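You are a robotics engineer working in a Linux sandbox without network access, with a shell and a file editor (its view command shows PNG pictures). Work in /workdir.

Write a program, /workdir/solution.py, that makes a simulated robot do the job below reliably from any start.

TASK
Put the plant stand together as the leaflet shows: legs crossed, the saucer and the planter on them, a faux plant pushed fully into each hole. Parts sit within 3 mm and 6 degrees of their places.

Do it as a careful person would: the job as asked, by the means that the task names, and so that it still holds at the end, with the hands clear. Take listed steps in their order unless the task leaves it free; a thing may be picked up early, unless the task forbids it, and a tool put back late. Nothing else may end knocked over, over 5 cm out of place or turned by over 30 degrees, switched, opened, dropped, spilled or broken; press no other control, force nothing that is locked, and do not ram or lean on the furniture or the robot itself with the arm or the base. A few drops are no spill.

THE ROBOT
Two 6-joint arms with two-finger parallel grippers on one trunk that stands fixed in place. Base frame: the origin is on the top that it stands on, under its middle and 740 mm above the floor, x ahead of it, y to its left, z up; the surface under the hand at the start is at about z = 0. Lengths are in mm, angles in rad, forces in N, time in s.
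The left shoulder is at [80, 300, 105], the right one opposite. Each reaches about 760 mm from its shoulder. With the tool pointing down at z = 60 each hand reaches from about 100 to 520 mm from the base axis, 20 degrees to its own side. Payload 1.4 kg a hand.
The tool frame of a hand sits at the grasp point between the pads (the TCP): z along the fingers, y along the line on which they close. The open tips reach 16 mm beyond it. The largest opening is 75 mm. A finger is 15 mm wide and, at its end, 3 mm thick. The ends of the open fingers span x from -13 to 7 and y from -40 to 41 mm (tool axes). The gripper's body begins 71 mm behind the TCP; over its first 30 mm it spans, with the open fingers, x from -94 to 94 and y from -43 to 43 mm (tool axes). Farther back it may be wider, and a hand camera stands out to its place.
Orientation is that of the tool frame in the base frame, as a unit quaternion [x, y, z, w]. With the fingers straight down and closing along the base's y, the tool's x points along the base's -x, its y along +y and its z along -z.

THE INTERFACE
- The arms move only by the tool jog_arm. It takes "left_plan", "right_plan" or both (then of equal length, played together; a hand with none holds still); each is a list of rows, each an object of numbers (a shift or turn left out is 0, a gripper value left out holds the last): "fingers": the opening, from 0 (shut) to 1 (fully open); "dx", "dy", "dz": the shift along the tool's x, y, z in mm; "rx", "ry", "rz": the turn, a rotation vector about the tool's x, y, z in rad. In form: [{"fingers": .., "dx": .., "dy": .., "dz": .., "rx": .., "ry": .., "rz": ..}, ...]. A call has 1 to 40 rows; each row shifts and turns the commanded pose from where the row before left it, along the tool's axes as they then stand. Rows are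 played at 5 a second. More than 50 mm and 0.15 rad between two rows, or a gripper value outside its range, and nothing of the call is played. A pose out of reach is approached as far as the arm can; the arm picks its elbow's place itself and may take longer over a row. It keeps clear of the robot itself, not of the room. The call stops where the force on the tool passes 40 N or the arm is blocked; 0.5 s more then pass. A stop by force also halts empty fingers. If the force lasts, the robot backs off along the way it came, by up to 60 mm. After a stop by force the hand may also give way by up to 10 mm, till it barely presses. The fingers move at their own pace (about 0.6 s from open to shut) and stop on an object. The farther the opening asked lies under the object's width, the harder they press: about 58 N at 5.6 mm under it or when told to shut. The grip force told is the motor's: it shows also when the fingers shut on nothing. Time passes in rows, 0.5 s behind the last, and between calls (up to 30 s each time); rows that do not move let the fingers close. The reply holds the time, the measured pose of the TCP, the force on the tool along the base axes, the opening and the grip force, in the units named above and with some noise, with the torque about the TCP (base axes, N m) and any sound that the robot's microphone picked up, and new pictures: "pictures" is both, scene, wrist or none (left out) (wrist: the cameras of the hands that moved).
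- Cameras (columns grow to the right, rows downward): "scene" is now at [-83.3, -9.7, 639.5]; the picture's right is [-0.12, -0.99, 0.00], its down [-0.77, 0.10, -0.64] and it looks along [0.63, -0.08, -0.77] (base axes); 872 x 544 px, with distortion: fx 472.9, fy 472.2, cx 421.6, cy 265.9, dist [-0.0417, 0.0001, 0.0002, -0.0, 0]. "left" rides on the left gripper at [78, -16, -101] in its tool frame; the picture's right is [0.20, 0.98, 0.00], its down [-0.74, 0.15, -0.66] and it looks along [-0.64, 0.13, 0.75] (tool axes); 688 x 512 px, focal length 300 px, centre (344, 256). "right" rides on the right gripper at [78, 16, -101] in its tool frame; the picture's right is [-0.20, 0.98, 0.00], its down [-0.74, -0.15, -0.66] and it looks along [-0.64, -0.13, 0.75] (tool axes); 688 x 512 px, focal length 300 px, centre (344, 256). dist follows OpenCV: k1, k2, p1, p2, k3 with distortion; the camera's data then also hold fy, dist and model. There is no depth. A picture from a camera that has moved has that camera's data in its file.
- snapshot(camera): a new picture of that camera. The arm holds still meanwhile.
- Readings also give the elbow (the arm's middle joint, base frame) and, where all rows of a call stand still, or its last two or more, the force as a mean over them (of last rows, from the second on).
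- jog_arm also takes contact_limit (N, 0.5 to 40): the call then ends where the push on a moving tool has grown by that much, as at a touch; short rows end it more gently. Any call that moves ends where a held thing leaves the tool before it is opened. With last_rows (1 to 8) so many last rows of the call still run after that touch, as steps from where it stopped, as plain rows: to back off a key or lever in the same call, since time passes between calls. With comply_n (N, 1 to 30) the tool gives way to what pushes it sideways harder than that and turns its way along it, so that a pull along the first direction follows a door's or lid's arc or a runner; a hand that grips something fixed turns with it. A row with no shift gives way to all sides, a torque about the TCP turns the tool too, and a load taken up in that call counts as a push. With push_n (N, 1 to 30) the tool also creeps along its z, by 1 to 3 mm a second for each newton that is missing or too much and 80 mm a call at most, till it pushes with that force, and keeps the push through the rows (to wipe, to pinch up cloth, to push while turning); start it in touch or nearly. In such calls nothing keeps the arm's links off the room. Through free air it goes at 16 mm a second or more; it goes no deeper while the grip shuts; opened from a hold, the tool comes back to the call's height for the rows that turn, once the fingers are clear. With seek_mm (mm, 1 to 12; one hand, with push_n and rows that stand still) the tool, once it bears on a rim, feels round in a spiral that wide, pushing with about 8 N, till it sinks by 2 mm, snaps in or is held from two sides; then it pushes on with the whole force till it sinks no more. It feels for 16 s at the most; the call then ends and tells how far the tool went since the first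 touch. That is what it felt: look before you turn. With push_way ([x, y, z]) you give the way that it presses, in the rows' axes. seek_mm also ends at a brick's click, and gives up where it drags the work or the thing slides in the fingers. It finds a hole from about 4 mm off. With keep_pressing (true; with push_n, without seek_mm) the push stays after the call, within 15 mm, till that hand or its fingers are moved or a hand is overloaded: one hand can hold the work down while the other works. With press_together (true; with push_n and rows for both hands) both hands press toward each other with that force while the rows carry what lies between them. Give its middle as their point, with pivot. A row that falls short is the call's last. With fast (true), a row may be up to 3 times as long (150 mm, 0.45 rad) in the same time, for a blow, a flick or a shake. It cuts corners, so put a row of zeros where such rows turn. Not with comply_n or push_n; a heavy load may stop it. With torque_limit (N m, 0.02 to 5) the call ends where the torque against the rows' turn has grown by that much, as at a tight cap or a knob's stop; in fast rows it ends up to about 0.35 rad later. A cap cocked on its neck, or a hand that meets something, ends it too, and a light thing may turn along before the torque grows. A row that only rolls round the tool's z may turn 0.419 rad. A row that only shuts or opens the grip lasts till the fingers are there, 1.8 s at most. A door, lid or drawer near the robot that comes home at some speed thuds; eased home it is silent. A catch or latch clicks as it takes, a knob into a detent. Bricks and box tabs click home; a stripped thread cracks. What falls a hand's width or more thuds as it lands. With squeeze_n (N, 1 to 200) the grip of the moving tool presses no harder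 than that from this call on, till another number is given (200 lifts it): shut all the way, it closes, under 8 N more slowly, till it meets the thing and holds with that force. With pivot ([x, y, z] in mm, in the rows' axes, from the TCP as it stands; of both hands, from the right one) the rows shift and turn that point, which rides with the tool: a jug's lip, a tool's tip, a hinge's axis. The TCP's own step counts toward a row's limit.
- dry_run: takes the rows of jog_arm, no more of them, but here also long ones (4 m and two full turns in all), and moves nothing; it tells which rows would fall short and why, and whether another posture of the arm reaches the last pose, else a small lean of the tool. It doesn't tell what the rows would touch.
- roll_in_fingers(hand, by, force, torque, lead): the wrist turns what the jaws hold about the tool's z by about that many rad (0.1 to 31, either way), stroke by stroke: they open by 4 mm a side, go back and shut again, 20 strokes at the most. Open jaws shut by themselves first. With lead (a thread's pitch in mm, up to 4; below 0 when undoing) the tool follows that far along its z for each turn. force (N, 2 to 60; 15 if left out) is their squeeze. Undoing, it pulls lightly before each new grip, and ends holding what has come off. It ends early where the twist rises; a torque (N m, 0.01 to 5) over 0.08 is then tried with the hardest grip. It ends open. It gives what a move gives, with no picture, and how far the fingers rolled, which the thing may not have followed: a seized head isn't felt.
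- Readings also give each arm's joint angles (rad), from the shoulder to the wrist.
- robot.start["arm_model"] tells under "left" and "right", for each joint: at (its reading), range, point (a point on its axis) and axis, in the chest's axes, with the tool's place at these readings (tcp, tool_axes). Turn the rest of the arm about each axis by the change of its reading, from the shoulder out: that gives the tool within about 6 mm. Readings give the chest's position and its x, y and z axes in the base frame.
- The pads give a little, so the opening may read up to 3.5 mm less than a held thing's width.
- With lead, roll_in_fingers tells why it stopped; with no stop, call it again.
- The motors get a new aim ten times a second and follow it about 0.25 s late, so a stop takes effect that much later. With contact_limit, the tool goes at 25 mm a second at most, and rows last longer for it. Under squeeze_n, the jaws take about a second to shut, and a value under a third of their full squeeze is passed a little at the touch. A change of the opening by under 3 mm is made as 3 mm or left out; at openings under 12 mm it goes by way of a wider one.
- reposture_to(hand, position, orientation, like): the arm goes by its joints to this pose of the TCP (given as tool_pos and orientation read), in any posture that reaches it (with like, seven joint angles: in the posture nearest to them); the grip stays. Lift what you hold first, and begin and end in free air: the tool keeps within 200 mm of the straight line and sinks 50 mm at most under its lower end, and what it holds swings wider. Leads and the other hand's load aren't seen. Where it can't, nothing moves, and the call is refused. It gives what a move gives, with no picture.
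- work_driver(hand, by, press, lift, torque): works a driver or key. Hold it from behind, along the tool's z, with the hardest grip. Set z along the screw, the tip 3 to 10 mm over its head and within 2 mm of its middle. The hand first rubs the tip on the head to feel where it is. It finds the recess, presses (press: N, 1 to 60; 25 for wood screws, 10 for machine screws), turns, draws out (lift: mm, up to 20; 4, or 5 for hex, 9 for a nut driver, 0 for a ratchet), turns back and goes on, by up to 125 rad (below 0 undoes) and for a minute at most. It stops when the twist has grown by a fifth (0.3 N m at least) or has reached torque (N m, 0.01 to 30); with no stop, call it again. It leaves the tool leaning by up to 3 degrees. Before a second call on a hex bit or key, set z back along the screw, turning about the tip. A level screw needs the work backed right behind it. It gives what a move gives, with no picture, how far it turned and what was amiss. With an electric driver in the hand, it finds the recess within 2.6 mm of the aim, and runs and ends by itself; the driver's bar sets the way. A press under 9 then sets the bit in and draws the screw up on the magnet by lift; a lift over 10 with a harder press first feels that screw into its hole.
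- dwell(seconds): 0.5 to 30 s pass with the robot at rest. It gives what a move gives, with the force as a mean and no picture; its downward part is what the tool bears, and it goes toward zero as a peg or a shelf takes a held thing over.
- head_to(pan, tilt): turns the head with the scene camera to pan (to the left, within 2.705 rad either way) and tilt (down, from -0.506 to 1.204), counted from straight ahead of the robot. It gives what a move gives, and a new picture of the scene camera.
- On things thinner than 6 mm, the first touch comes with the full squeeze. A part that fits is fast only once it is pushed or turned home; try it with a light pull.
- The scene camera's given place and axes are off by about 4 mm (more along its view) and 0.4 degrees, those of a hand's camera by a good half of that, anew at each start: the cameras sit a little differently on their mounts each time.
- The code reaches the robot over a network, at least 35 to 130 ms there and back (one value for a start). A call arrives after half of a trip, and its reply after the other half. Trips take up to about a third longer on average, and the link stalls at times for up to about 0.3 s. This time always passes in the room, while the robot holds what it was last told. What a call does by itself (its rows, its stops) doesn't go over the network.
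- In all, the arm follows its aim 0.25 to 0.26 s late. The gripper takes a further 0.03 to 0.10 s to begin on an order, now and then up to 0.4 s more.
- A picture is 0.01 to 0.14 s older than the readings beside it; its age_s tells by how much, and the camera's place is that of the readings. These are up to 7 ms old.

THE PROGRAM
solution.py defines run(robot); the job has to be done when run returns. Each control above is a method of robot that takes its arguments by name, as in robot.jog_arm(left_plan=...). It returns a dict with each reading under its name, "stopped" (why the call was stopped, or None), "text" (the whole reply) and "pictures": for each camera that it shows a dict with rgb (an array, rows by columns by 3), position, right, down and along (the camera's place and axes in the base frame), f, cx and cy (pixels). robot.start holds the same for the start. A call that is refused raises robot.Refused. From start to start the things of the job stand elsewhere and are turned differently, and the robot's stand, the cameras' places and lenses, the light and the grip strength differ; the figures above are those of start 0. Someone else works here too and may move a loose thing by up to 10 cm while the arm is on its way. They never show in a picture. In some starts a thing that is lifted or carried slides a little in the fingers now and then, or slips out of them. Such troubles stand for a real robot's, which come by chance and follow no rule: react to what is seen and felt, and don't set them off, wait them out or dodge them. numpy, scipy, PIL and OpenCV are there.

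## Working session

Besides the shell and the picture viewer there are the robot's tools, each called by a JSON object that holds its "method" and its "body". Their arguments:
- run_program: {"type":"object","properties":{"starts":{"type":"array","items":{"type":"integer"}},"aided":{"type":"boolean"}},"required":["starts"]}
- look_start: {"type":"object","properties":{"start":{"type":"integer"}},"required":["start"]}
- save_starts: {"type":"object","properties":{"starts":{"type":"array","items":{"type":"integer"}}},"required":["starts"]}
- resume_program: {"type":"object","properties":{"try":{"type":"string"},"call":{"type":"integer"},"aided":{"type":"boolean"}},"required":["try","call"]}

Start 0 reads:
clock: 0.0
left_tool_pos: [399.9, 292.4, 118.5]
left_orientation: [-0.004, 1.0, -0.01, 0.002]
left_contact_force: [-0.6, -0.8, 0.0]
left_wrist_torque: [-0.01, 0.0, -0.01]
left_width: 75.2
left_finger_force: 0.0
left_joint angles: [0.01, 0.435, 0.0, 1.319, 1.384, 1.552, 0.019]
left_elbow: [191.1, 299.1, 344.9]
right_tool_pos: [400.5, -291.9, 125.3]
right_orientation: [0.003, 1.0, 0.01, 0.003]
right_contact_force: [-0.7, 0.3, 0.7]
right_wrist_torque: [0.0, -0.04, -0.02]
right_width: 75.2
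right_finger_force: 0.0
right_joint angles: [0.012, 0.436, 0.0, 1.288, 1.41, 1.55, 0.017]
right_elbow: [192.2, -297.9, 343.8]
chest position: [0.0, 0.1, 105.0]
chest axes: [[1.0, 0.0, 0.0], [0.0, 1.0, 0.0], [0.0, 0.0, 1.0]]
head pan, tilt: [-0.126, 0.881]
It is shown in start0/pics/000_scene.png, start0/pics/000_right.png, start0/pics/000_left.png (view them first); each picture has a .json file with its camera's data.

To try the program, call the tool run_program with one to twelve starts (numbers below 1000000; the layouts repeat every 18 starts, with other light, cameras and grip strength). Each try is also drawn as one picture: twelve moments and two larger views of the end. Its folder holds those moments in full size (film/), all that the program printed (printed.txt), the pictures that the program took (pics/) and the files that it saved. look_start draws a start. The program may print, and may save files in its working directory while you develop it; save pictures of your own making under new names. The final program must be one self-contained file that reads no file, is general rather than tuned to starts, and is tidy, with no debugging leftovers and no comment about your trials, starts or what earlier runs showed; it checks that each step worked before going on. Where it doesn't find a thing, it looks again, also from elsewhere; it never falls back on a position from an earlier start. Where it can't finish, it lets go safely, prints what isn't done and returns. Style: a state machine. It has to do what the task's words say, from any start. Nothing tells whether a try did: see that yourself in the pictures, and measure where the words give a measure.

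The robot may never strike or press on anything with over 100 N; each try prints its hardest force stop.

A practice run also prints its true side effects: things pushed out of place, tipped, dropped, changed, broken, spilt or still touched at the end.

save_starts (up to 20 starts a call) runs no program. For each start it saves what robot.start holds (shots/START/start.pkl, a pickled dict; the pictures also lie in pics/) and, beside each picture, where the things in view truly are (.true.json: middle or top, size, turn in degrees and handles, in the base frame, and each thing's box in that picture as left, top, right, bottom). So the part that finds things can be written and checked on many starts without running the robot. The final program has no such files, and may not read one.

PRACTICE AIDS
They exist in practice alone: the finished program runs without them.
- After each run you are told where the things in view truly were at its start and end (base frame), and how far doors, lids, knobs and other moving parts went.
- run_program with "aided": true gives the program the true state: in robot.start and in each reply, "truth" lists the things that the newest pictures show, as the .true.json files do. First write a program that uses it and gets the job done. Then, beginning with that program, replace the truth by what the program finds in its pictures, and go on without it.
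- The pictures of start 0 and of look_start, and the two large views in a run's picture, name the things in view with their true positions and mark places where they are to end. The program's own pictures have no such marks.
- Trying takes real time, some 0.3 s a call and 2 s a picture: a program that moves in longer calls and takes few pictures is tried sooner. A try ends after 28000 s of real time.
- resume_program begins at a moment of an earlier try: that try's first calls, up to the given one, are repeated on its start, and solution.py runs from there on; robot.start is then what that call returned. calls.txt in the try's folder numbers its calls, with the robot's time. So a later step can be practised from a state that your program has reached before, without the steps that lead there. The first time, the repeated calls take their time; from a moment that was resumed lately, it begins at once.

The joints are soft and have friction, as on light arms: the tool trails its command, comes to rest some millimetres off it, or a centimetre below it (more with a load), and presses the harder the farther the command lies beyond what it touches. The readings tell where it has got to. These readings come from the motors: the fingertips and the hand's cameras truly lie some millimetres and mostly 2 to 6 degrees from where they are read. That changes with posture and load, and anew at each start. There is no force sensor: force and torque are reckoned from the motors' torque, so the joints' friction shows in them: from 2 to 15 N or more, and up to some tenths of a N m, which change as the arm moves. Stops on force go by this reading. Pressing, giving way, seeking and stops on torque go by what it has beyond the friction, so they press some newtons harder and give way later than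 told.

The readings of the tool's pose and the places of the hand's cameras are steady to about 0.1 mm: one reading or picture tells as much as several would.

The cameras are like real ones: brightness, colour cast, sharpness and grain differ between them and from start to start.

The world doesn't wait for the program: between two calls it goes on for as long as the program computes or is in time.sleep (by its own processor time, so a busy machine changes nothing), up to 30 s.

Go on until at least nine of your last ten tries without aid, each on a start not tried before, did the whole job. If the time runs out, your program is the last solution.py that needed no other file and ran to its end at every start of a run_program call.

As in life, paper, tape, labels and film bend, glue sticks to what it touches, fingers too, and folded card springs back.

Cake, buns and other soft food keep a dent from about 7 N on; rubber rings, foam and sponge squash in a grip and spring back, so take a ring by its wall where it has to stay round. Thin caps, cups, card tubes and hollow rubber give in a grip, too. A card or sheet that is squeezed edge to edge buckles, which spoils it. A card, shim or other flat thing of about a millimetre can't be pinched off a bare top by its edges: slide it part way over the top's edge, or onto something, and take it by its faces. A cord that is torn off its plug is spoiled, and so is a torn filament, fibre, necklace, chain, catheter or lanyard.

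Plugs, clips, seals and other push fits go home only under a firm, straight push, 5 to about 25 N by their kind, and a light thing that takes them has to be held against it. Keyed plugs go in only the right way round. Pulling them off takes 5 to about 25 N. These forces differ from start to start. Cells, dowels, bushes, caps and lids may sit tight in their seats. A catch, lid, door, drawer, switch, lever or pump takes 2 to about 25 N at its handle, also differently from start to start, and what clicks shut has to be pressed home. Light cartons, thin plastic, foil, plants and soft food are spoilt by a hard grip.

```bash
cd /workdir; ls -laR . | head -60; nproc; free -g; python3 -c "import sys, numpy, scipy, cv2; print(sys.version, numpy.__version__, scipy.__version__, cv2.__version__)"; pip list 2>/dev/null
```

```text
.:
total 16
drwxr-xr-x  4 agent agent 4096 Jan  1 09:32 .
drwxr-xr-x 22 root  root  4096 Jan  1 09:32 ..
drwxr-xr-x  2 agent agent 4096 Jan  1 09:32 pics
drwxr-xr-x  3 agent agent 4096 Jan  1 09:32 start0

./pics:
total 8
drwxr-xr-x 2 agent agent 4096 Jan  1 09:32 .
drwxr-xr-x 4 agent agent 4096 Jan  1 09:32 ..

./start0:
total 12
drwxr-xr-x 3 agent agent 4096 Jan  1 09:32 .
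drwxr-xr-x 4 agent agent 4096 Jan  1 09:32 ..
drwxr-xr-x 2 agent agent 4096 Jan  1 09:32 pics

./start0/pics:
total 1636
drwxr-xr-x 2 agent agent   4096 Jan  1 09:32 .
drwxr-xr-x 3 agent agent   4096 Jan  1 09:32 ..
-rw-r--r-- 1 agent agent    196 Jan  1  1970 000_left.json
-rw-r--r-- 1 agent agent 516016 Jan  1  1970 000_left.png
-rw-r--r-- 1 agent agent    196 Jan  1  1970 000_right.json
-rw-r--r-- 1 agent agent 505136 Jan  1  1970 000_right.png
-rw-r--r-- 1 agent agent    271 Jan  1  1970 000_scene.json
-rw-r--r-- 1 agent agent 628944 Jan  1  1970 000_scene.png
2
               total        used        free      shared  buff/cache   available
Mem:               3           0           3           0           0           3
Swap:              0           0           0
3.13.15 (main, Aug  5 2026, 12:25:43) [GCC 15.3.0] 2.3.5 1.16.1 4.12.0
```

View /workdir/start0/pics/000_scene.png

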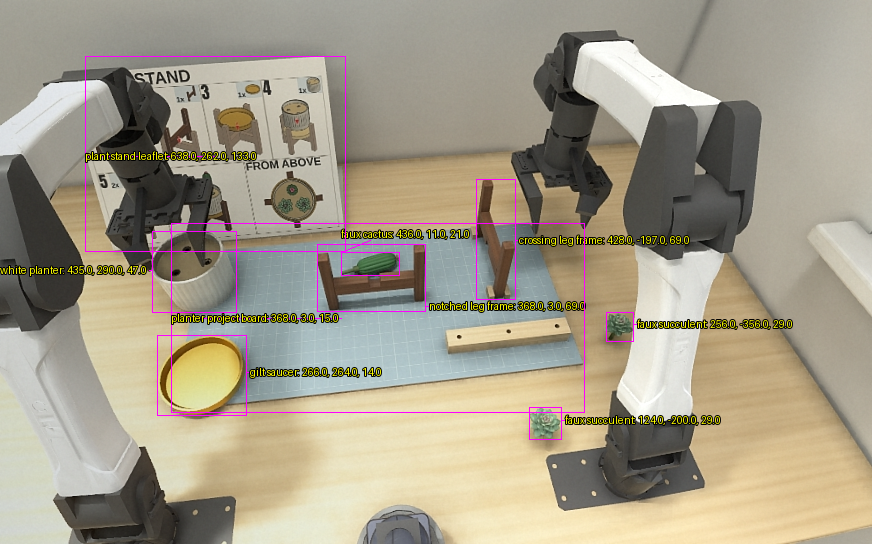

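View /workdir/start0/pics/000_right.png

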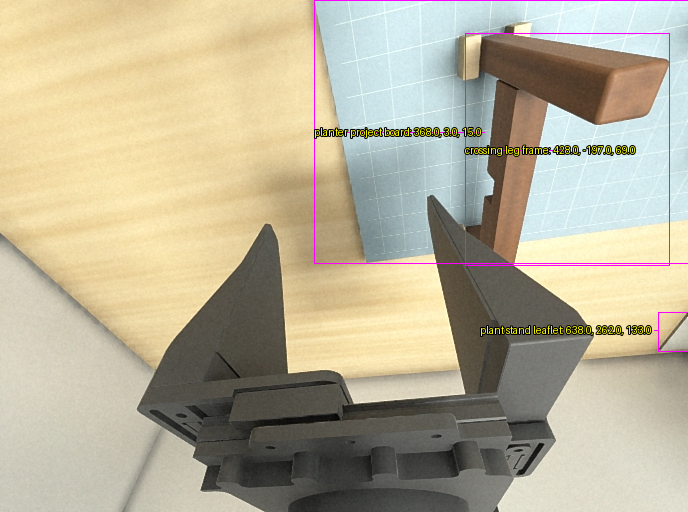

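View /workdir/start0/pics/000_left.png

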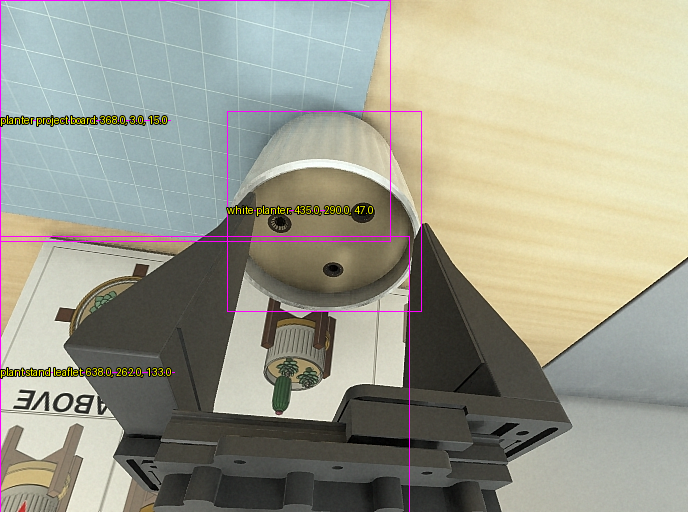

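{"method": "save_starts", "body": {"starts": [0,1,2,3,4,5,6,7,8,9,10,11,12,13,14,15,16,17]}}

```text
shots/0: start.pkl, pics/000_scene.true.json, pics/000_right.true.json, pics/000_left.true.json
shots/1: start.pkl, pics/000_scene.true.json, pics/000_right.true.json, pics/000_left.true.json
shots/2: start.pkl, pics/000_scene.true.json, pics/000_right.true.json, pics/000_left.true.json
shots/3: start.pkl, pics/000_scene.true.json, pics/000_right.true.json, pics/000_left.true.json
shots/4: start.pkl, pics/000_scene.true.json, pics/000_right.true.json, pics/000_left.true.json
shots/5: start.pkl, pics/000_scene.true.json, pics/000_right.true.json, pics/000_left.true.json
shots/6: start.pkl, pics/000_scene.true.json, pics/000_right.true.json, pics/000_left.true.json
shots/7: start.pkl, pics/000_scene.true.json, pics/000_right.true.json, pics/000_left.true.json
shots/8: start.pkl, pics/000_scene.true.json, pics/000_right.true.json, pics/000_left.true.json
shots/9: start.pkl, pics/000_scene.true.json, pics/000_right.true.json, pics/000_left.true.json
shots/10: start.pkl, pics/000_scene.true.json, pics/000_right.true.json, pics/000_left.true.json
shots/11: start.pkl, pics/000_scene.true.json, pics/000_right.true.json, pics/000_left.true.json
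shots/12: start.pkl, pics/000_scene.true.json, pics/000_right.true.json, pics/000_left.true.json
shots/13: start.pkl, pics/000_scene.true.json, pics/000_right.true.json, pics/000_left.true.json
shots/14: start.pkl, pics/000_scene.true.json, pics/000_right.true.json, pics/000_left.true.json
shots/15: start.pkl, pics/000_scene.true.json, pics/000_right.true.json, pics/000_left.true.json
shots/16: start.pkl, pics/000_scene.true.json, pics/000_right.true.json, pics/000_left.true.json
shots/17: start.pkl, pics/000_scene.true.json, pics/000_right.true.json, pics/000_left.true.json
```

{"method": "look_start", "body": {"start": 1}}

```text
clock: 0.0
left_tool_pos: [399.1, 293.1, 111.4]
left_orientation: [-0.004, 1.0, -0.01, 0.0]
left_contact_force: [-0.7, -0.2, -0.1]
left_wrist_torque: [-0.02, -0.04, 0.0]
left_width: 75.0
left_finger_force: 0.0
left_joint angles: [0.009, 0.433, 0.0, 1.351, 1.358, 1.552, 0.017]
left_elbow: [191.0, 298.8, 345.0]
right_tool_pos: [399.5, -291.8, 122.2]
right_orientation: [0.003, 1.0, 0.011, -0.004]
right_contact_force: [-0.1, -0.3, -0.6]
right_wrist_torque: [0.04, 0.0, -0.01]
right_width: 75.0
right_finger_force: 0.2
right_joint angles: [0.01, 0.447, 0.0, 1.29, 1.414, 1.548, 0.016]
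right_elbow: [194.0, -299.1, 342.9]
chest position: [0.1, -0.1, 104.9]
chest axes: [[1.0, 0.0, 0.0], [0.0, 1.0, 0.0], [0.0, 0.0, 1.0]]
head pan, tilt: [0.48, 1.049]
pictures: runs/002_start1/pics/000_scene.png, runs/002_start1/pics/000_right.png, runs/002_start1/pics/000_left.png
```

```bash
cd /workdir; cat start0/pics/*.json; ls -R . | head -80
```

```text
{"position": [321.2, 278.1, 219.1], "right": [-0.2119, 0.9771, -0.0209], "down": [0.7353, 0.1735, 0.6552], "along": [0.6439, 0.1235, -0.7551], "f": 299.7, "cx": 344.0, "cy": 256.0, "age_s": 0.028}{"position": [321.8, -276.8, 225.1], "right": [0.2075, 0.978, 0.0201], "down": [0.7344, -0.1694, 0.6572], "along": [0.6461, -0.1216, -0.7535], "f": 299.7, "cx": 344.0, "cy": 256.0, "age_s": 0.048}{"position": [-83.3, -9.7, 639.5], "right": [-0.1249, -0.9922, 0.0], "down": [-0.7658, 0.0964, -0.6359], "along": [0.6309, -0.0794, -0.7718], "f": 472.9, "cx": 421.6, "cy": 265.9, "fy": 472.2, "dist": [-0.0417, 0.0001, 0.0002, -0.0, 0], "model": "radial", "age_s": 0.044}.:
pics
runs
shots
start0

./pics:

./runs:
002_start1

./runs/002_start1:
pics

./runs/002_start1/pics:
000_left.json
000_left.png
000_right.json
000_right.png
000_scene.json
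000_scene.png

./shots:
0
1
10
11
12
13
14
15
16
17
2
3
4
5
6
7
8
9

./shots/0:
pics
start.pkl

./shots/0/pics:
000_left.json
000_left.png
000_left.true.json
000_right.json
000_right.png
000_right.true.json
000_scene.json
000_scene.png
000_scene.true.json

./shots/1:
pics
start.pkl

./shots/1/pics:
000_left.json
000_left.png
000_left.true.json
000_right.json
000_right.png
000_right.true.json
000_scene.json
000_scene.png
000_scene.true.json

./shots/10:
pics
start.pkl

./shots/10/pics:
000_left.json
000_left.png
000_left.true.json
```

```bash
cd /workdir; cat shots/0/pics/000_scene.true.json; echo; python3 -c "
import pickle
s=pickle.load(open('shots/0/start.pkl','rb'))
for k,v in s.items():
    if k=='pictures':
        for c,p in v.items(): print(c,{a:(b if a!='rgb' else b.shape) for a,b in p.items()})
    else: print(k,repr(v))
"
```

```text
{"time_s": 0.0, "things": [{"name": "crossing leg frame", "centre": [428.0, -197.0, 69.0], "size": [155.0, 16.0, 125.0], "yaw": 0.0, "tilt": 0, "foot_top_z": [6.0, 131.0], "box": [476, 179, 515, 299]}, {"name": "gilt saucer", "centre": [266.0, 264.0, 14.0], "size": [120.0, 120.0, 16.0], "yaw": 158.0, "tilt": 0, "foot_top_z": [6.0, 22.0], "box": [157, 335, 246, 415]}, {"name": "white planter", "centre": [435.0, 290.0, 47.0], "size": [110.0, 110.0, 82.0], "yaw": 170.0, "tilt": 0, "foot_top_z": [6.0, 88.0], "box": [152, 231, 236, 312]}, {"name": "faux cactus", "centre": [436.0, 11.0, 21.0], "size": [29.0, 29.0, 98.0], "yaw": 13.0, "tilt": 90, "foot_top_z": [6.0, 35.0], "box": [341, 252, 399, 275]}, {"name": "faux succulent", "centre": [256.0, -356.0, 29.0], "size": [43.0, 43.0, 57.0], "yaw": 55.0, "tilt": 0, "foot_top_z": [0.0, 57.0], "box": [606, 312, 633, 341]}, {"name": "faux succulent", "centre": [124.0, -200.0, 29.0], "size": [43.0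, 43.0, 57.0], "yaw": 85.0, "tilt": 0, "foot_top_z": [0.0, 57.0], "box": [529, 407, 561, 439]}, {"name": "plant stand leaflet", "centre": [638.0, 262.0, 133.0], "size": [420.0, 193.0, 265.0], "yaw": -90.0, "tilt": 0, "foot_top_z": [0.0, 265.0], "box": [85, 56, 345, 251]}, {"name": "notched leg frame", "centre": [368.0, 3.0, 69.0], "size": [155.0, 16.0, 125.0], "yaw": -90.0, "tilt": 0, "foot_top_z": [6.0, 131.0], "box": [317, 244, 425, 311]}, {"name": "planter project board", "centre": [368.0, 3.0, 15.0], "size": [600.0, 300.0, 30.0], "yaw": -90.0, "tilt": 0, "foot_top_z": [0.0, 30.0], "box": [171, 223, 584, 412]}]}
stopped None
text 'clock: 0.0\nleft_tool_pos: [399.9, 292.4, 118.5]\nleft_orientation: [-0.004, 1.0, -0.01, 0.002]\nleft_contact_force: [-0.6, -0.8, 0.0]\nleft_wrist_torque: [-0.01, 0.0, -0.01]\nleft_width: 75.2\nleft_finger_force: 0.0\nleft_joint angles: [0.01, 0.435, 0.0, 1.319, 1.384, 1.552, 0.019]\nleft_elbow: [191.1, 299.1, 344.9]\nright_tool_pos: [400.5, -291.9, 125.3]\nright_orientation: [0.003, 1.0, 0.01, 0.003]\nright_contact_force: [-0.7, 0.3, 0.7]\nright_wrist_torque: [0.0, -0.04, -0.02]\nright_width: 75.2\nright_finger_force: 0.0\nright_joint angles: [0.012, 0.436, 0.0, 1.288, 1.41, 1.55, 0.017]\nright_elbow: [192.2, -297.9, 343.8]\nchest position: [0.0, 0.1, 105.0]\nchest axes: [[1.0, 0.0, 0.0], [0.0, 1.0, 0.0], [0.0, 0.0, 1.0]]\nhead pan, tilt: [-0.126, 0.881]'
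clock 0.0
left_tool_pos [399.9, 292.4, 118.5]
left_orientation [-0.004, 1.0, -0.01, 0.002]
left_contact_force [-0.6, -0.8, 0.0]
left_wrist_torque [-0.01, 0.0, -0.01]
left_width 75.2
left_finger_force 0.0
left_joint angles [0.01, 0.435, 0.0, 1.319, 1.384, 1.552, 0.019]
left_elbow [191.1, 299.1, 344.9]
right_tool_pos [400.5, -291.9, 125.3]
right_orientation [0.003, 1.0, 0.01, 0.003]
right_contact_force [-0.7, 0.3, 0.7]
right_wrist_torque [0.0, -0.04, -0.02]
right_width 75.2
right_finger_force 0.0
right_joint angles [0.012, 0.436, 0.0, 1.288, 1.41, 1.55, 0.017]
right_elbow [192.2, -297.9, 343.8]
chest position [0.0, 0.1, 105.0]
chest axes [[1.0, 0.0, 0.0], [0.0, 1.0, 0.0], [0.0, 0.0, 1.0]]
head pan, tilt [-0.126, 0.881]
scene {'position': array([-83.3,  -9.7, 639.5]), 'right': array([-0.1249, -0.9922,  0.    ]), 'down': array([-0.7658,  0.0964, -0.6359]), 'along': array([ 0.6309, -0.0794, -0.7718]), 'f': 472.9, 'cx': 421.6, 'cy': 265.9, 'fy': 472.2, 'dist': array([-0.0417,  0.0001,  0.0002, -0.    ,  0.    ]), 'model': 'radial', 'age_s': 0.044, 'rgb': (544, 872, 3)}
right {'position': array([ 321.8, -276.8,  225.1]), 'right': array([0.2075, 0.978 , 0.0201]), 'down': array([ 0.7344, -0.1694,  0.6572]), 'along': array([ 0.6461, -0.1216, -0.7535]), 'f': 299.7, 'cx': 344.0, 'cy': 256.0, 'age_s': 0.048, 'rgb': (512, 688, 3)}
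left {'position': array([321.2, 278.1, 219.1]), 'right': array([-0.2119,  0.9771, -0.0209]), 'down': array([0.7353, 0.1735, 0.6552]), 'along': array([ 0.6439,  0.1235, -0.7551]), 'f': 299.7, 'cx': 344.0, 'cy': 256.0, 'age_s': 0.028, 'rgb': (512, 688, 3)}
arm_model {'left': {'at': [0.00995, 0.43424, 0.0, 1.31947, 1.3837, 1.5509, 0.01902], 'range': [[-2.58309, 3.01942], [-1.53589, 2.05949], [0.0, 0.0], [0.03491, 3.05433], [-1.53589, 1.53589], [0.03491, 3.10669], [-2.05949, 2.05949]], 'point': [[60.0, 300.0, -40.9], [80.0, 299.8, 0.0], [80.0, 299.8, 0.0], [191.1, 298.7, 239.5], [442.9, 296.2, 254.0], [482.7, 295.8, 180.1], [443.3, 295.5, 144.7]], 'axis': [[0.0, 0.0, -1.0], [0.0099, 1.0, 0.0], [0.0, 0.0, 0.0], [0.0099, 1.0, 0.0], [0.0099, 1.0, 0.0], [0.9999, -0.0099, 0.0042], [-0.004, 0.0199, 0.9998]], 'slides': [False, False, False, False, False, False, False], 'tcp': [399.9, 292.5, 13.5], 'tool_axes': [[-1.0, -0.0092, -0.0039], [-0.0091, 0.9998, -0.0199], [0.004, -0.0199, -0.9998]]}, 'right': {'at': [0.01204, 0.43633, 0.0, 1.28875, 1.40953, 1.55038, 0.01693], 'range': [[-2.58309, 3.01942], [-1.53589, 2.05949], [0.0, 0.0], [0.03491, 3.05433], [-1.53589, 1.53589], [0.03491, 3.10669], [-2.05949, 2.05949]], 'point': [[60.0, -300.0, -40.9], [80.0, -299.7, 0.0], [80.0, -299.7, 0.0], [191.6, -298.4, 239.3], [442.9, -295.4, 260.9], [482.9, -294.9, 187.2], [443.6, -294.7, 151.6]], 'axis': [[0.0, 0.0, 1.0], [-0.012, 0.9999, 0.0], [0.0, 0.0, 0.0], [-0.012, 0.9999, 0.0], [-0.012, 0.9999, 0.0], [-0.9999, -0.012, -0.0069], [0.0066, 0.0205, -0.9998]], 'slides': [False, False, False, False, False, False, False], 'tcp': [400.5, -291.8, 20.3], 'tool_axes': [[-1.0, 0.0049, -0.0065], [0.0047, 0.9998, 0.0205], [0.0066, 0.0205, -0.9998]]}}
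```

View /workdir/runs/002_start1/pics/000_scene.png

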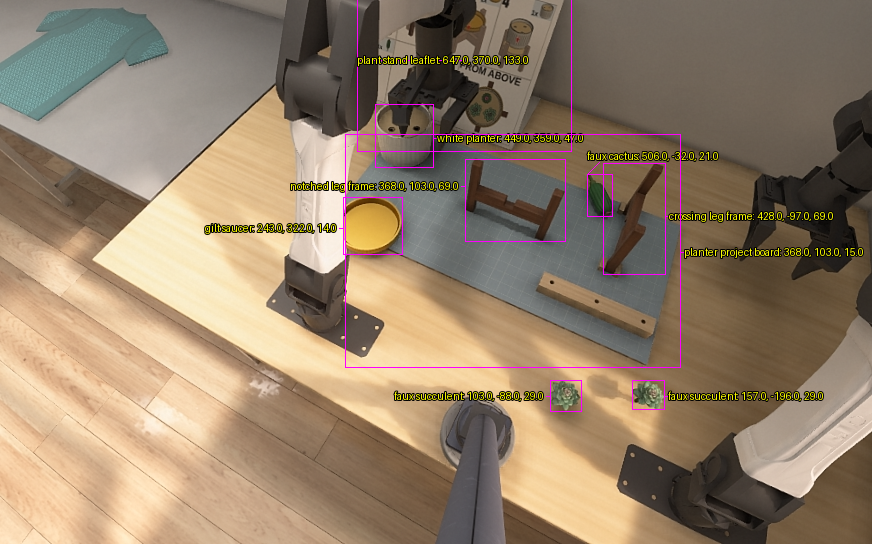

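```bash
cd /workdir; python3 -c "
import json,pickle,glob
import numpy as np
for s in range(18):
    d={}
    S=pickle.load(open(f'shots/{s}/start.pkl','rb'))
    print('--',s,S['head pan, tilt'],S['pictures']['scene']['position'],S['pictures']['scene']['f'],S['pictures']['scene']['rgb'].shape, S['pictures']['left']['f'], S['left_tool_pos'],S['right_tool_pos'])
    for t in json.load(open(f'shots/{s}/pics/000_scene.true.json'))['things']:
        print('   ',t['name'],t['centre'],t['size'],t['yaw'],t['tilt'],t['foot_top_z'], {k:v for k,v in t.items() if k not in ('name','centre','size','yaw','tilt','foot_top_z','box')} or '')
"
python3 -c "
from PIL import Image
for k in range(3):
    M=Image.new('RGB',(872*2,544*3))
    for i in range(6):
        M.paste(Image.open(f'/workdir/shots/{k*6+i}/pics/000_scene.png'),((i%2)*872,(i//2)*544))
    M.save(f'/workdir/pics/all{k}.png')
"
```

```text
-- 0 [-0.126, 0.881] [-83.3  -9.7 639.5] 472.9 (544, 872, 3) 299.7 [399.9, 292.4, 118.5] [400.5, -291.9, 125.3]
    crossing leg frame [428.0, -197.0, 69.0] [155.0, 16.0, 125.0] 0.0 0 [6.0, 131.0] 
    gilt saucer [266.0, 264.0, 14.0] [120.0, 120.0, 16.0] 158.0 0 [6.0, 22.0] 
    white planter [435.0, 290.0, 47.0] [110.0, 110.0, 82.0] 170.0 0 [6.0, 88.0] 
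    faux cactus [436.0, 11.0, 21.0] [29.0, 29.0, 98.0] 13.0 90 [6.0, 35.0] 
    faux succulent [256.0, -356.0, 29.0] [43.0, 43.0, 57.0] 55.0 0 [0.0, 57.0] 
    faux succulent [124.0, -200.0, 29.0] [43.0, 43.0, 57.0] 85.0 0 [0.0, 57.0] 
    plant stand leaflet [638.0, 262.0, 133.0] [420.0, 193.0, 265.0] -90.0 0 [0.0, 265.0] 
    notched leg frame [368.0, 3.0, 69.0] [155.0, 16.0, 125.0] -90.0 0 [6.0, 131.0] 
    planter project board [368.0, 3.0, 15.0] [600.0, 300.0, 30.0] -90.0 0 [0.0, 30.0] 
-- 1 [0.48, 1.049] [-100.4   31.   627.3] 409.2 (544, 872, 3) 299.7 [399.1, 293.1, 111.4] [399.5, -291.8, 122.2]
    crossing leg frame [428.0, -97.0, 69.0] [155.0, 16.0, 125.0] 0.0 0 [6.0, 131.0] 
    gilt saucer [243.0, 322.0, 14.0] [120.0, 120.0, 16.0] 142.0 0 [6.0, 22.0] 
    white planter [449.0, 359.0, 47.0] [110.0, 110.0, 82.0] 60.0 0 [6.0, 88.0] 
    faux cactus [506.0, -32.0, 21.0] [29.0, 29.0, 98.0] -53.0 90 [6.0, 35.0] 
    faux succulent [103.0, -88.0, 29.0] [43.0, 43.0, 57.0] -120.0 0 [0.0, 57.0] 
    faux succulent [157.0, -196.0, 29.0] [43.0, 43.0, 57.0] 52.0 0 [0.0, 57.0] 
    notched leg frame [368.0, 103.0, 69.0] [155.0, 16.0, 125.0] -90.0 0 [6.0, 131.0] 
    planter project board [368.0, 103.0, 15.0] [600.0, 300.0, 30.0] -90.0 0 [0.0, 30.0] 
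    plant stand leaflet [647.0, 370.0, 133.0] [420.0, 193.0, 265.0] -90.0 0 [0.0, 265.0] 
-- 2 [0.326, 0.913] [-88.4  24.3 637.2] 407.8 (544, 872, 3) 299.7 [399.2, 292.7, 115.7] [399.0, -292.0, 122.9]
    crossing leg frame [428.0, -97.0, 69.0] [155.0, 16.0, 125.0] 0.0 0 [6.0, 131.0] 
    gilt saucer [253.0, 346.0, 14.0] [120.0, 120.0, 16.0] 144.0 0 [6.0, 22.0] 
    white planter [434.0, 372.0, 47.0] [110.0, 110.0, 82.0] -95.0 0 [6.0, 88.0] 
    faux cactus [455.0, 140.0, 21.0] [29.0, 29.0, 98.0] 173.0 90 [6.0, 35.0] 
    faux succulent [276.0, -281.0, 29.0] [43.0, 43.0, 57.0] 11.0 0 [0.0, 57.0] 
    faux succulent [166.0, -133.0, 29.0] [43.0, 43.0, 57.0] -34.0 0 [0.0, 57.0] 
    notched leg frame [368.0, 103.0, 69.0] [155.0, 16.0, 125.0] -90.0 0 [6.0, 131.0] 
    plant stand leaflet [638.0, 355.0, 133.0] [420.0, 193.0, 265.0] -90.0 0 [0.0, 265.0] 
    planter project board [368.0, 103.0, 15.0] [600.0, 300.0, 30.0] -90.0 0 [0.0, 30.0] 
-- 3 [0.168, 1.033] [-92.7  11.4 628.5] 421.9 (544, 872, 3) 299.7 [397.1, 291.8, 119.5] [400.4, -292.7, 122.9]
    crossing leg frame [428.0, -97.0, 69.0] [155.0, 16.0, 125.0] 0.0 0 [6.0, 131.0] 
    gilt saucer [261.0, 337.0, 14.0] [120.0, 120.0, 16.0] 4.0 0 [6.0, 22.0] 
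    white planter [445.0, 398.0, 47.0] [110.0, 110.0, 82.0] 51.0 0 [6.0, 88.0] 
    faux cactus [470.0, -56.0, 21.0] [29.0, 29.0, 98.0] 130.0 90 [6.0, 35.0] 
    faux succulent [216.0, -229.0, 29.0] [43.0, 43.0, 57.0] -108.0 0 [0.0, 57.0] 
    faux succulent [196.0, -125.0, 29.0] [43.0, 43.0, 57.0] -53.0 0 [0.0, 57.0] 
    notched leg frame [368.0, 103.0, 69.0] [155.0, 16.0, 125.0] -90.0 0 [6.0, 131.0] 
    planter project board [368.0, 103.0, 15.0] [600.0, 300.0, 30.0] -90.0 0 [0.0, 30.0] 
    plant stand leaflet [638.0, 362.0, 133.0] [420.0, 193.0, 265.0] -90.0 0 [0.0, 265.0] 
-- 4 [0.382, 1.072] [-99.2  24.5 625.8] 406.3 (544, 872, 3) 299.7 [399.8, 292.1, 114.7] [399.1, -292.2, 122.6]
    crossing leg frame [428.0, -97.0, 69.0] [155.0, 16.0, 125.0] 0.0 0 [6.0, 131.0] 
    gilt saucer [277.0, 349.0, 14.0] [120.0, 120.0, 16.0] 62.0 0 [6.0, 22.0] 
    white planter [452.0, 301.0, 47.0] [110.0, 110.0, 82.0] -134.0 0 [6.0, 88.0] 
    faux cactus [260.0, 231.0, 21.0] [29.0, 29.0, 98.0] 125.0 90 [6.0, 35.0] 
    faux succulent [222.0, -77.0, 35.0] [43.0, 43.0, 57.0] -109.0 0 [6.0, 63.0] 
    faux succulent [166.0, -170.0, 28.0] [43.0, 43.0, 57.0] 143.0 167 [-6.0, 62.0] 
    notched leg frame [368.0, 103.0, 69.0] [155.0, 16.0, 125.0] -90.0 0 [6.0, 131.0] 
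    planter project board [368.0, 103.0, 15.0] [600.0, 300.0, 30.0] -90.0 0 [0.0, 30.0] 
    plant stand leaflet [649.0, 367.0, 133.0] [420.0, 193.0, 265.0] -90.0 0 [0.0, 265.0] 
-- 5 [0.44, 1.04] [-98.7  28.8 627.9] 489.7 (544, 872, 3) 299.7 [399.7, 292.3, 116.5] [398.1, -293.2, 123.2]
    crossing leg frame [428.0, 3.0, 69.0] [155.0, 16.0, 125.0] 0.0 0 [6.0, 131.0] 
    gilt saucer [247.0, 374.0, 14.0] [120.0, 120.0, 16.0] -134.0 0 [6.0, 22.0] 
    white planter [442.0, 472.0, 47.0] [110.0, 110.0, 82.0] 41.0 0 [6.0, 88.0] 
    faux cactus [480.0, 236.0, 21.0] [29.0, 29.0, 98.0] -106.0 90 [6.0, 35.0] 
    faux succulent [133.0, -9.0, 28.0] [43.0, 43.0, 57.0] -122.0 167 [-6.0, 62.0] 
    faux succulent [118.0, -88.0, 29.0] [43.0, 43.0, 57.0] 88.0 0 [0.0, 57.0] 
    notched leg frame [368.0, 203.0, 69.0] [155.0, 16.0, 125.0] -90.0 0 [6.0, 131.0] 
    planter project board [368.0, 203.0, 15.0] [600.0, 300.0, 30.0] -90.0 0 [0.0, 30.0] 
    plant stand leaflet [638.0, 462.0, 133.0] [420.0, 193.0, 265.0] -90.0 0 [0.0, 265.0] 
-- 6 [0.197, 0.963] [-88.8  14.2 633.5] 455.0 (544, 872, 3) 299.7 [398.1, 292.8, 111.6] [400.5, -293.0, 122.0]
    crossing leg frame [428.0, -97.0, 69.0] [155.0, 16.0, 125.0] 0.0 0 [6.0, 131.0] 
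    gilt saucer [289.0, 321.0, 14.0] [120.0, 120.0, 16.0] 72.0 0 [6.0, 22.0] 
    white planter [457.0, 216.0, 47.0] [110.0, 110.0, 82.0] 101.0 0 [6.0, 88.0] 
    faux cactus [357.0, -16.0, 21.0] [29.0, 29.0, 98.0] 115.0 90 [6.0, 35.0] 
    faux succulent [145.0, -206.0, 29.0] [43.0, 43.0, 57.0] 110.0 0 [0.0, 57.0] 
    faux succulent [165.0, -80.0, 29.0] [43.0, 43.0, 57.0] 83.0 0 [0.0, 57.0] 
    notched leg frame [368.0, 103.0, 69.0] [155.0, 16.0, 125.0] -90.0 0 [6.0, 131.0] 
    planter project board [368.0, 103.0, 15.0] [600.0, 300.0, 30.0] -90.0 0 [0.0, 30.0] 
    plant stand leaflet [647.0, 291.0, 133.0] [420.0, 193.0, 265.0] -89.0 0 [0.0, 265.0] 
-- 7 [-0.349, 0.925] [-89.6 -25.6 636.1] 486.3 (544, 872, 3) 299.7 [400.8, 292.7, 115.3] [400.6, -292.6, 122.7]
    crossing leg frame [428.0, -297.0, 69.0] [155.0, 16.0, 125.0] 0.0 0 [6.0, 131.0] 
    gilt saucer [278.0, 107.0, 14.0] [120.0, 120.0, 16.0] 38.0 0 [6.0, 22.0] 
    white planter [448.0, 118.0, 47.0] [110.0, 110.0, 82.0] -90.0 0 [6.0, 88.0] 
    faux cactus [319.0, -98.0, 21.0] [29.0, 29.0, 98.0] 36.0 90 [6.0, 35.0] 
    faux succulent [225.0, -324.0, 35.0] [43.0, 43.0, 57.0] 83.0 0 [6.0, 63.0] 
    notched leg frame [368.0, -97.0, 69.0] [155.0, 16.0, 125.0] -90.0 0 [6.0, 131.0] 
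    planter project board [368.0, -97.0, 15.0] [600.0, 300.0, 30.0] -90.0 0 [0.0, 30.0] 
    plant stand leaflet [649.0, 178.0, 133.0] [420.0, 193.0, 265.0] -91.0 0 [0.0, 265.0] 
-- 8 [0.099, 0.995] [-89.7   7.1 631.2] 447.1 (544, 872, 3) 299.7 [400.2, 292.0, 117.2] [399.6, -293.2, 123.7]
    crossing leg frame [378.0, -147.0, 69.0] [155.0, 16.0, 125.0] 0.0 0 [6.0, 131.0] 
    gilt saucer [238.0, 228.0, 14.0] [120.0, 120.0, 16.0] -90.0 0 [6.0, 22.0] 
    white planter [398.0, 268.0, 47.0] [110.0, 110.0, 82.0] -90.0 0 [6.0, 88.0] 
    faux cactus [220.0, 94.0, 21.0] [29.0, 29.0, 98.0] 54.0 90 [1.0, 40.0] 
    faux succulent [148.0, -178.0, 27.0] [43.0, 43.0, 57.0] 50.0 124 [-14.0, 67.0] 
    faux succulent [221.0, -253.0, 29.0] [43.0, 43.0, 57.0] 91.0 0 [0.0, 57.0] 
    plant stand leaflet [594.0, 285.0, 133.0] [420.0, 193.0, 265.0] -90.0 0 [0.0, 265.0] 
    notched leg frame [318.0, 53.0, 69.0] [155.0, 16.0, 125.0] -90.0 0 [6.0, 131.0] 
    planter project board [318.0, 53.0, 15.0] [600.0, 300.0, 30.0] -90.0 0 [0.0, 30.0] 
-- 9 [-0.466, 0.976] [-95.8 -32.3 632.4] 481.4 (544, 872, 3) 299.7 [398.7, 292.3, 115.2] [399.6, -292.2, 121.9]
    crossing leg frame [428.0, -297.0, 69.0] [155.0, 16.0, 125.0] 0.0 0 [6.0, 131.0] 
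    gilt saucer [266.0, 83.0, 14.0] [120.0, 120.0, 16.0] 128.0 0 [6.0, 22.0] 
    white planter [423.0, 108.0, 47.0] [110.0, 110.0, 82.0] 178.0 0 [6.0, 88.0] 
    faux cactus [485.0, -30.0, 21.0] [29.0, 29.0, 98.0] -109.0 90 [6.0, 35.0] 
    faux succulent [150.0, -445.0, 29.0] [43.0, 43.0, 57.0] 3.0 0 [0.0, 57.0] 
    faux succulent [184.0, -279.0, 29.0] [43.0, 43.0, 57.0] -130.0 0 [0.0, 57.0] 
    notched leg frame [368.0, -97.0, 69.0] [155.0, 16.0, 125.0] -90.0 0 [6.0, 131.0] 
    planter project board [368.0, -97.0, 15.0] [600.0, 300.0, 30.0] -90.0 0 [0.0, 30.0] 
    plant stand leaflet [638.0, 162.0, 133.0] [420.0, 193.0, 265.0] -90.0 0 [0.0, 265.0] 
-- 10 [0.054, 0.946] [-86.5   4.  634.6] 428.4 (544, 872, 3) 299.7 [399.4, 292.5, 114.6] [399.6, -293.7, 122.2]
    crossing leg frame [428.0, -97.0, 69.0] [155.0, 16.0, 125.0] 0.0 0 [6.0, 131.0] 
    gilt saucer [288.0, 278.0, 14.0] [120.0, 120.0, 16.0] -90.0 0 [6.0, 22.0] 
    white planter [452.0, 378.0, 47.0] [110.0, 110.0, 82.0] 36.0 0 [6.0, 88.0] 
    faux cactus [511.0, 55.0, 21.0] [29.0, 29.0, 98.0] -24.0 90 [6.0, 35.0] 
    faux succulent [69.0, -93.0, 28.0] [43.0, 43.0, 57.0] 105.0 167 [-6.0, 62.0] 
    faux succulent [243.0, -143.0, 35.0] [43.0, 43.0, 57.0] -53.0 0 [6.0, 63.0] 
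    notched leg frame [368.0, 103.0, 69.0] [155.0, 16.0, 125.0] -90.0 0 [6.0, 131.0] 
    planter project board [368.0, 103.0, 15.0] [600.0, 300.0, 30.0] -90.0 0 [0.0, 30.0] 
    plant stand leaflet [638.0, 362.0, 133.0] [420.0, 193.0, 265.0] -90.0 0 [0.0, 265.0] 
-- 11 [-0.173, 0.941] [-87.2 -12.8 634.9] 393.1 (544, 872, 3) 299.7 [399.1, 293.2, 115.5] [399.1, -292.3, 122.4]
    crossing leg frame [428.0, -197.0, 69.0] [155.0, 16.0, 125.0] 0.0 0 [6.0, 131.0] 
    gilt saucer [248.0, 176.0, 14.0] [120.0, 120.0, 16.0] 81.0 0 [6.0, 22.0] 
    white planter [448.0, 218.0, 47.0] [110.0, 110.0, 82.0] -90.0 0 [6.0, 88.0] 
    faux cactus [472.0, -14.0, 21.0] [29.0, 29.0, 98.0] 23.0 90 [6.0, 35.0] 
    faux succulent [123.0, -174.0, 29.0] [43.0, 43.0, 57.0] 106.0 0 [0.0, 57.0] 
    faux succulent [243.0, -381.0, 29.0] [43.0, 43.0, 57.0] 49.0 0 [0.0, 57.0] 
    plant stand leaflet [644.0, 209.0, 133.0] [420.0, 193.0, 265.0] -92.0 0 [0.0, 265.0] 
    notched leg frame [368.0, 3.0, 69.0] [155.0, 16.0, 125.0] -90.0 0 [6.0, 131.0] 
    planter project board [368.0, 3.0, 15.0] [600.0, 300.0, 30.0] -90.0 0 [0.0, 30.0] 
-- 12 [0.045, 0.901] [-83.8   3.5 638. ] 378.5 (544, 872, 3) 299.7 [398.7, 292.6, 115.8] [398.0, -292.5, 122.6]
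    crossing leg frame [428.0, -97.0, 69.0] [155.0, 16.0, 125.0] 0.0 0 [6.0, 131.0] 
    gilt saucer [259.0, 291.0, 14.0] [120.0, 120.0, 16.0] 15.0 0 [6.0, 22.0] 
    white planter [448.0, 335.0, 47.0] [110.0, 110.0, 82.0] 113.0 0 [6.0, 88.0] 
    faux cactus [404.0, -35.0, 21.0] [29.0, 29.0, 98.0] -121.0 90 [6.0, 35.0] 
    faux succulent [271.0, -267.0, 29.0] [43.0, 43.0, 57.0] 58.0 0 [0.0, 57.0] 
    faux succulent [119.0, -106.0, 29.0] [43.0, 43.0, 57.0] 144.0 0 [0.0, 57.0] 
    notched leg frame [368.0, 103.0, 69.0] [155.0, 16.0, 125.0] -90.0 0 [6.0, 131.0] 
    planter project board [368.0, 103.0, 15.0] [600.0, 300.0, 30.0] -90.0 0 [0.0, 30.0] 
    plant stand leaflet [650.0, 356.0, 133.0] [420.0, 193.0, 265.0] -90.0 0 [0.0, 265.0] 
-- 13 [0.305, 1.054] [-96.2  20.1 627. ] 468.9 (544, 872, 3) 299.7 [399.2, 291.7, 116.3] [400.6, -292.8, 122.4]
    crossing leg frame [428.0, -97.0, 69.0] [155.0, 16.0, 125.0] 0.0 0 [6.0, 131.0] 
    gilt saucer [289.0, 354.0, 14.0] [120.0, 120.0, 16.0] 75.0 0 [6.0, 22.0] 
    white planter [433.0, 331.0, 47.0] [110.0, 110.0, 82.0] 89.0 0 [6.0, 88.0] 
    faux cactus [307.0, 108.0, 21.0] [29.0, 29.0, 98.0] -16.0 90 [6.0, 35.0] 
    faux succulent [144.0, -159.0, 29.0] [43.0, 43.0, 57.0] -74.0 0 [0.0, 57.0] 
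    faux succulent [110.0, -73.0, 29.0] [43.0, 43.0, 57.0] -101.0 0 [0.0, 57.0] 
    notched leg frame [368.0, 103.0, 69.0] [155.0, 16.0, 125.0] -90.0 0 [6.0, 131.0] 
    planter project board [368.0, 103.0, 15.0] [600.0, 300.0, 30.0] -90.0 0 [0.0, 30.0] 
    plant stand leaflet [642.0, 348.0, 133.0] [420.0, 193.0, 265.0] -91.0 0 [0.0, 265.0] 
-- 14 [0.115, 0.864] [-82.3   9.  640.8] 465.6 (544, 872, 3) 299.7 [398.8, 292.2, 115.6] [399.3, -293.4, 122.3]
    crossing leg frame [428.0, -97.0, 69.0] [155.0, 16.0, 125.0] 0.0 0 [6.0, 131.0] 
    gilt saucer [271.0, 289.0, 14.0] [120.0, 120.0, 16.0] -109.0 0 [6.0, 22.0] 
    white planter [448.0, 359.0, 47.0] [110.0, 110.0, 82.0] -118.0 0 [6.0, 88.0] 
    faux cactus [417.0, 15.0, 21.0] [29.0, 29.0, 98.0] 120.0 90 [6.0, 35.0] 
    faux succulent [255.0, -285.0, 29.0] [43.0, 43.0, 57.0] 53.0 0 [0.0, 57.0] 
    faux succulent [178.0, -167.0, 29.0] [43.0, 43.0, 57.0] -23.0 0 [0.0, 57.0] 
    notched leg frame [368.0, 103.0, 69.0] [155.0, 16.0, 125.0] -90.0 0 [6.0, 131.0] 
    planter project board [368.0, 103.0, 15.0] [600.0, 300.0, 30.0] -90.0 0 [0.0, 30.0] 
    plant stand leaflet [646.0, 402.0, 133.0] [420.0, 193.0, 265.0] -91.0 0 [0.0, 265.0] 
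-- 15 [0.138, 1.002] [-90.5   9.6 630.6] 378.8 (544, 872, 3) 299.7 [399.2, 292.0, 118.0] [398.4, -292.5, 123.8]
    crossing leg frame [428.0, -147.0, 69.0] [155.0, 16.0, 125.0] 0.0 0 [6.0, 131.0] 
    gilt saucer [244.0, 238.0, 14.0] [120.0, 120.0, 16.0] -96.0 0 [6.0, 22.0] 
    white planter [439.0, 305.0, 47.0] [110.0, 110.0, 82.0] 135.0 0 [6.0, 88.0] 
    faux cactus [463.0, 37.0, 21.0] [29.0, 29.0, 98.0] 125.0 90 [6.0, 35.0] 
    faux succulent [154.0, -156.0, 29.0] [43.0, 43.0, 57.0] -64.0 0 [0.0, 57.0] 
    faux succulent [227.0, -253.0, 29.0] [43.0, 43.0, 57.0] -180.0 0 [0.0, 57.0] 
    plant stand leaflet [641.0, 280.0, 133.0] [420.0, 193.0, 265.0] -91.0 0 [0.0, 265.0] 
    notched leg frame [368.0, 53.0, 69.0] [155.0, 16.0, 125.0] -90.0 0 [6.0, 131.0] 
    planter project board [368.0, 53.0, 15.0] [600.0, 300.0, 30.0] -90.0 0 [0.0, 30.0] 
-- 16 [0.265, 0.984] [-91.2  18.7 631.8] 464.4 (544, 872, 3) 299.7 [398.4, 292.3, 114.7] [399.7, -292.9, 122.2]
    crossing leg frame [428.0, -97.0, 69.0] [155.0, 16.0, 125.0] 0.0 0 [6.0, 131.0] 
    gilt saucer [280.0, 332.0, 14.0] [120.0, 120.0, 16.0] -119.0 0 [6.0, 22.0] 
    white planter [446.0, 391.0, 47.0] [110.0, 110.0, 82.0] -105.0 0 [6.0, 88.0] 
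    faux cactus [284.0, 78.0, 21.0] [29.0, 29.0, 98.0] 48.0 90 [6.0, 35.0] 
    faux succulent [208.0, -84.0, 29.0] [43.0, 43.0, 57.0] -144.0 0 [0.0, 57.0] 
    faux succulent [231.0, -181.0, 35.0] [43.0, 43.0, 57.0] 25.0 0 [6.0, 63.0] 
    notched leg frame [368.0, 103.0, 69.0] [155.0, 16.0, 125.0] -90.0 0 [6.0, 131.0] 
    plant stand leaflet [636.0, 349.0, 133.0] [420.0, 193.0, 265.0] -90.0 0 [0.0, 265.0] 
    planter project board [368.0, 103.0, 15.0] [600.0, 300.0, 30.0] -90.0 0 [0.0, 30.0] 
-- 17 [-0.01, 1.089] [-95.6  -0.7 624.7] 417.5 (544, 872, 3) 299.7 [400.3, 292.6, 114.8] [399.5, -292.4, 121.8]
    crossing leg frame [428.0, -97.0, 69.0] [155.0, 16.0, 125.0] 0.0 0 [6.0, 131.0] 
    gilt saucer [308.0, 318.0, 14.0] [120.0, 120.0, 16.0] -175.0 0 [6.0, 22.0] 
    white planter [448.0, 318.0, 47.0] [110.0, 110.0, 82.0] -90.0 0 [6.0, 88.0] 
    faux cactus [429.0, 110.0, 21.0] [29.0, 29.0, 98.0] 146.0 90 [6.0, 35.0] 
    faux succulent [135.0, -107.0, 29.0] [43.0, 43.0, 57.0] -140.0 0 [0.0, 57.0] 
    faux succulent [179.0, -216.0, 29.0] [43.0, 43.0, 57.0] -75.0 0 [0.0, 57.0] 
    notched leg frame [368.0, 103.0, 69.0] [155.0, 16.0, 125.0] -90.0 0 [6.0, 131.0] 
    plant stand leaflet [641.0, 324.0, 133.0] [420.0, 193.0, 265.0] -93.0 0 [0.0, 265.0] 
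    planter project board [368.0, 103.0, 15.0] [600.0, 300.0, 30.0] -90.0 0 [0.0, 30.0] 
```

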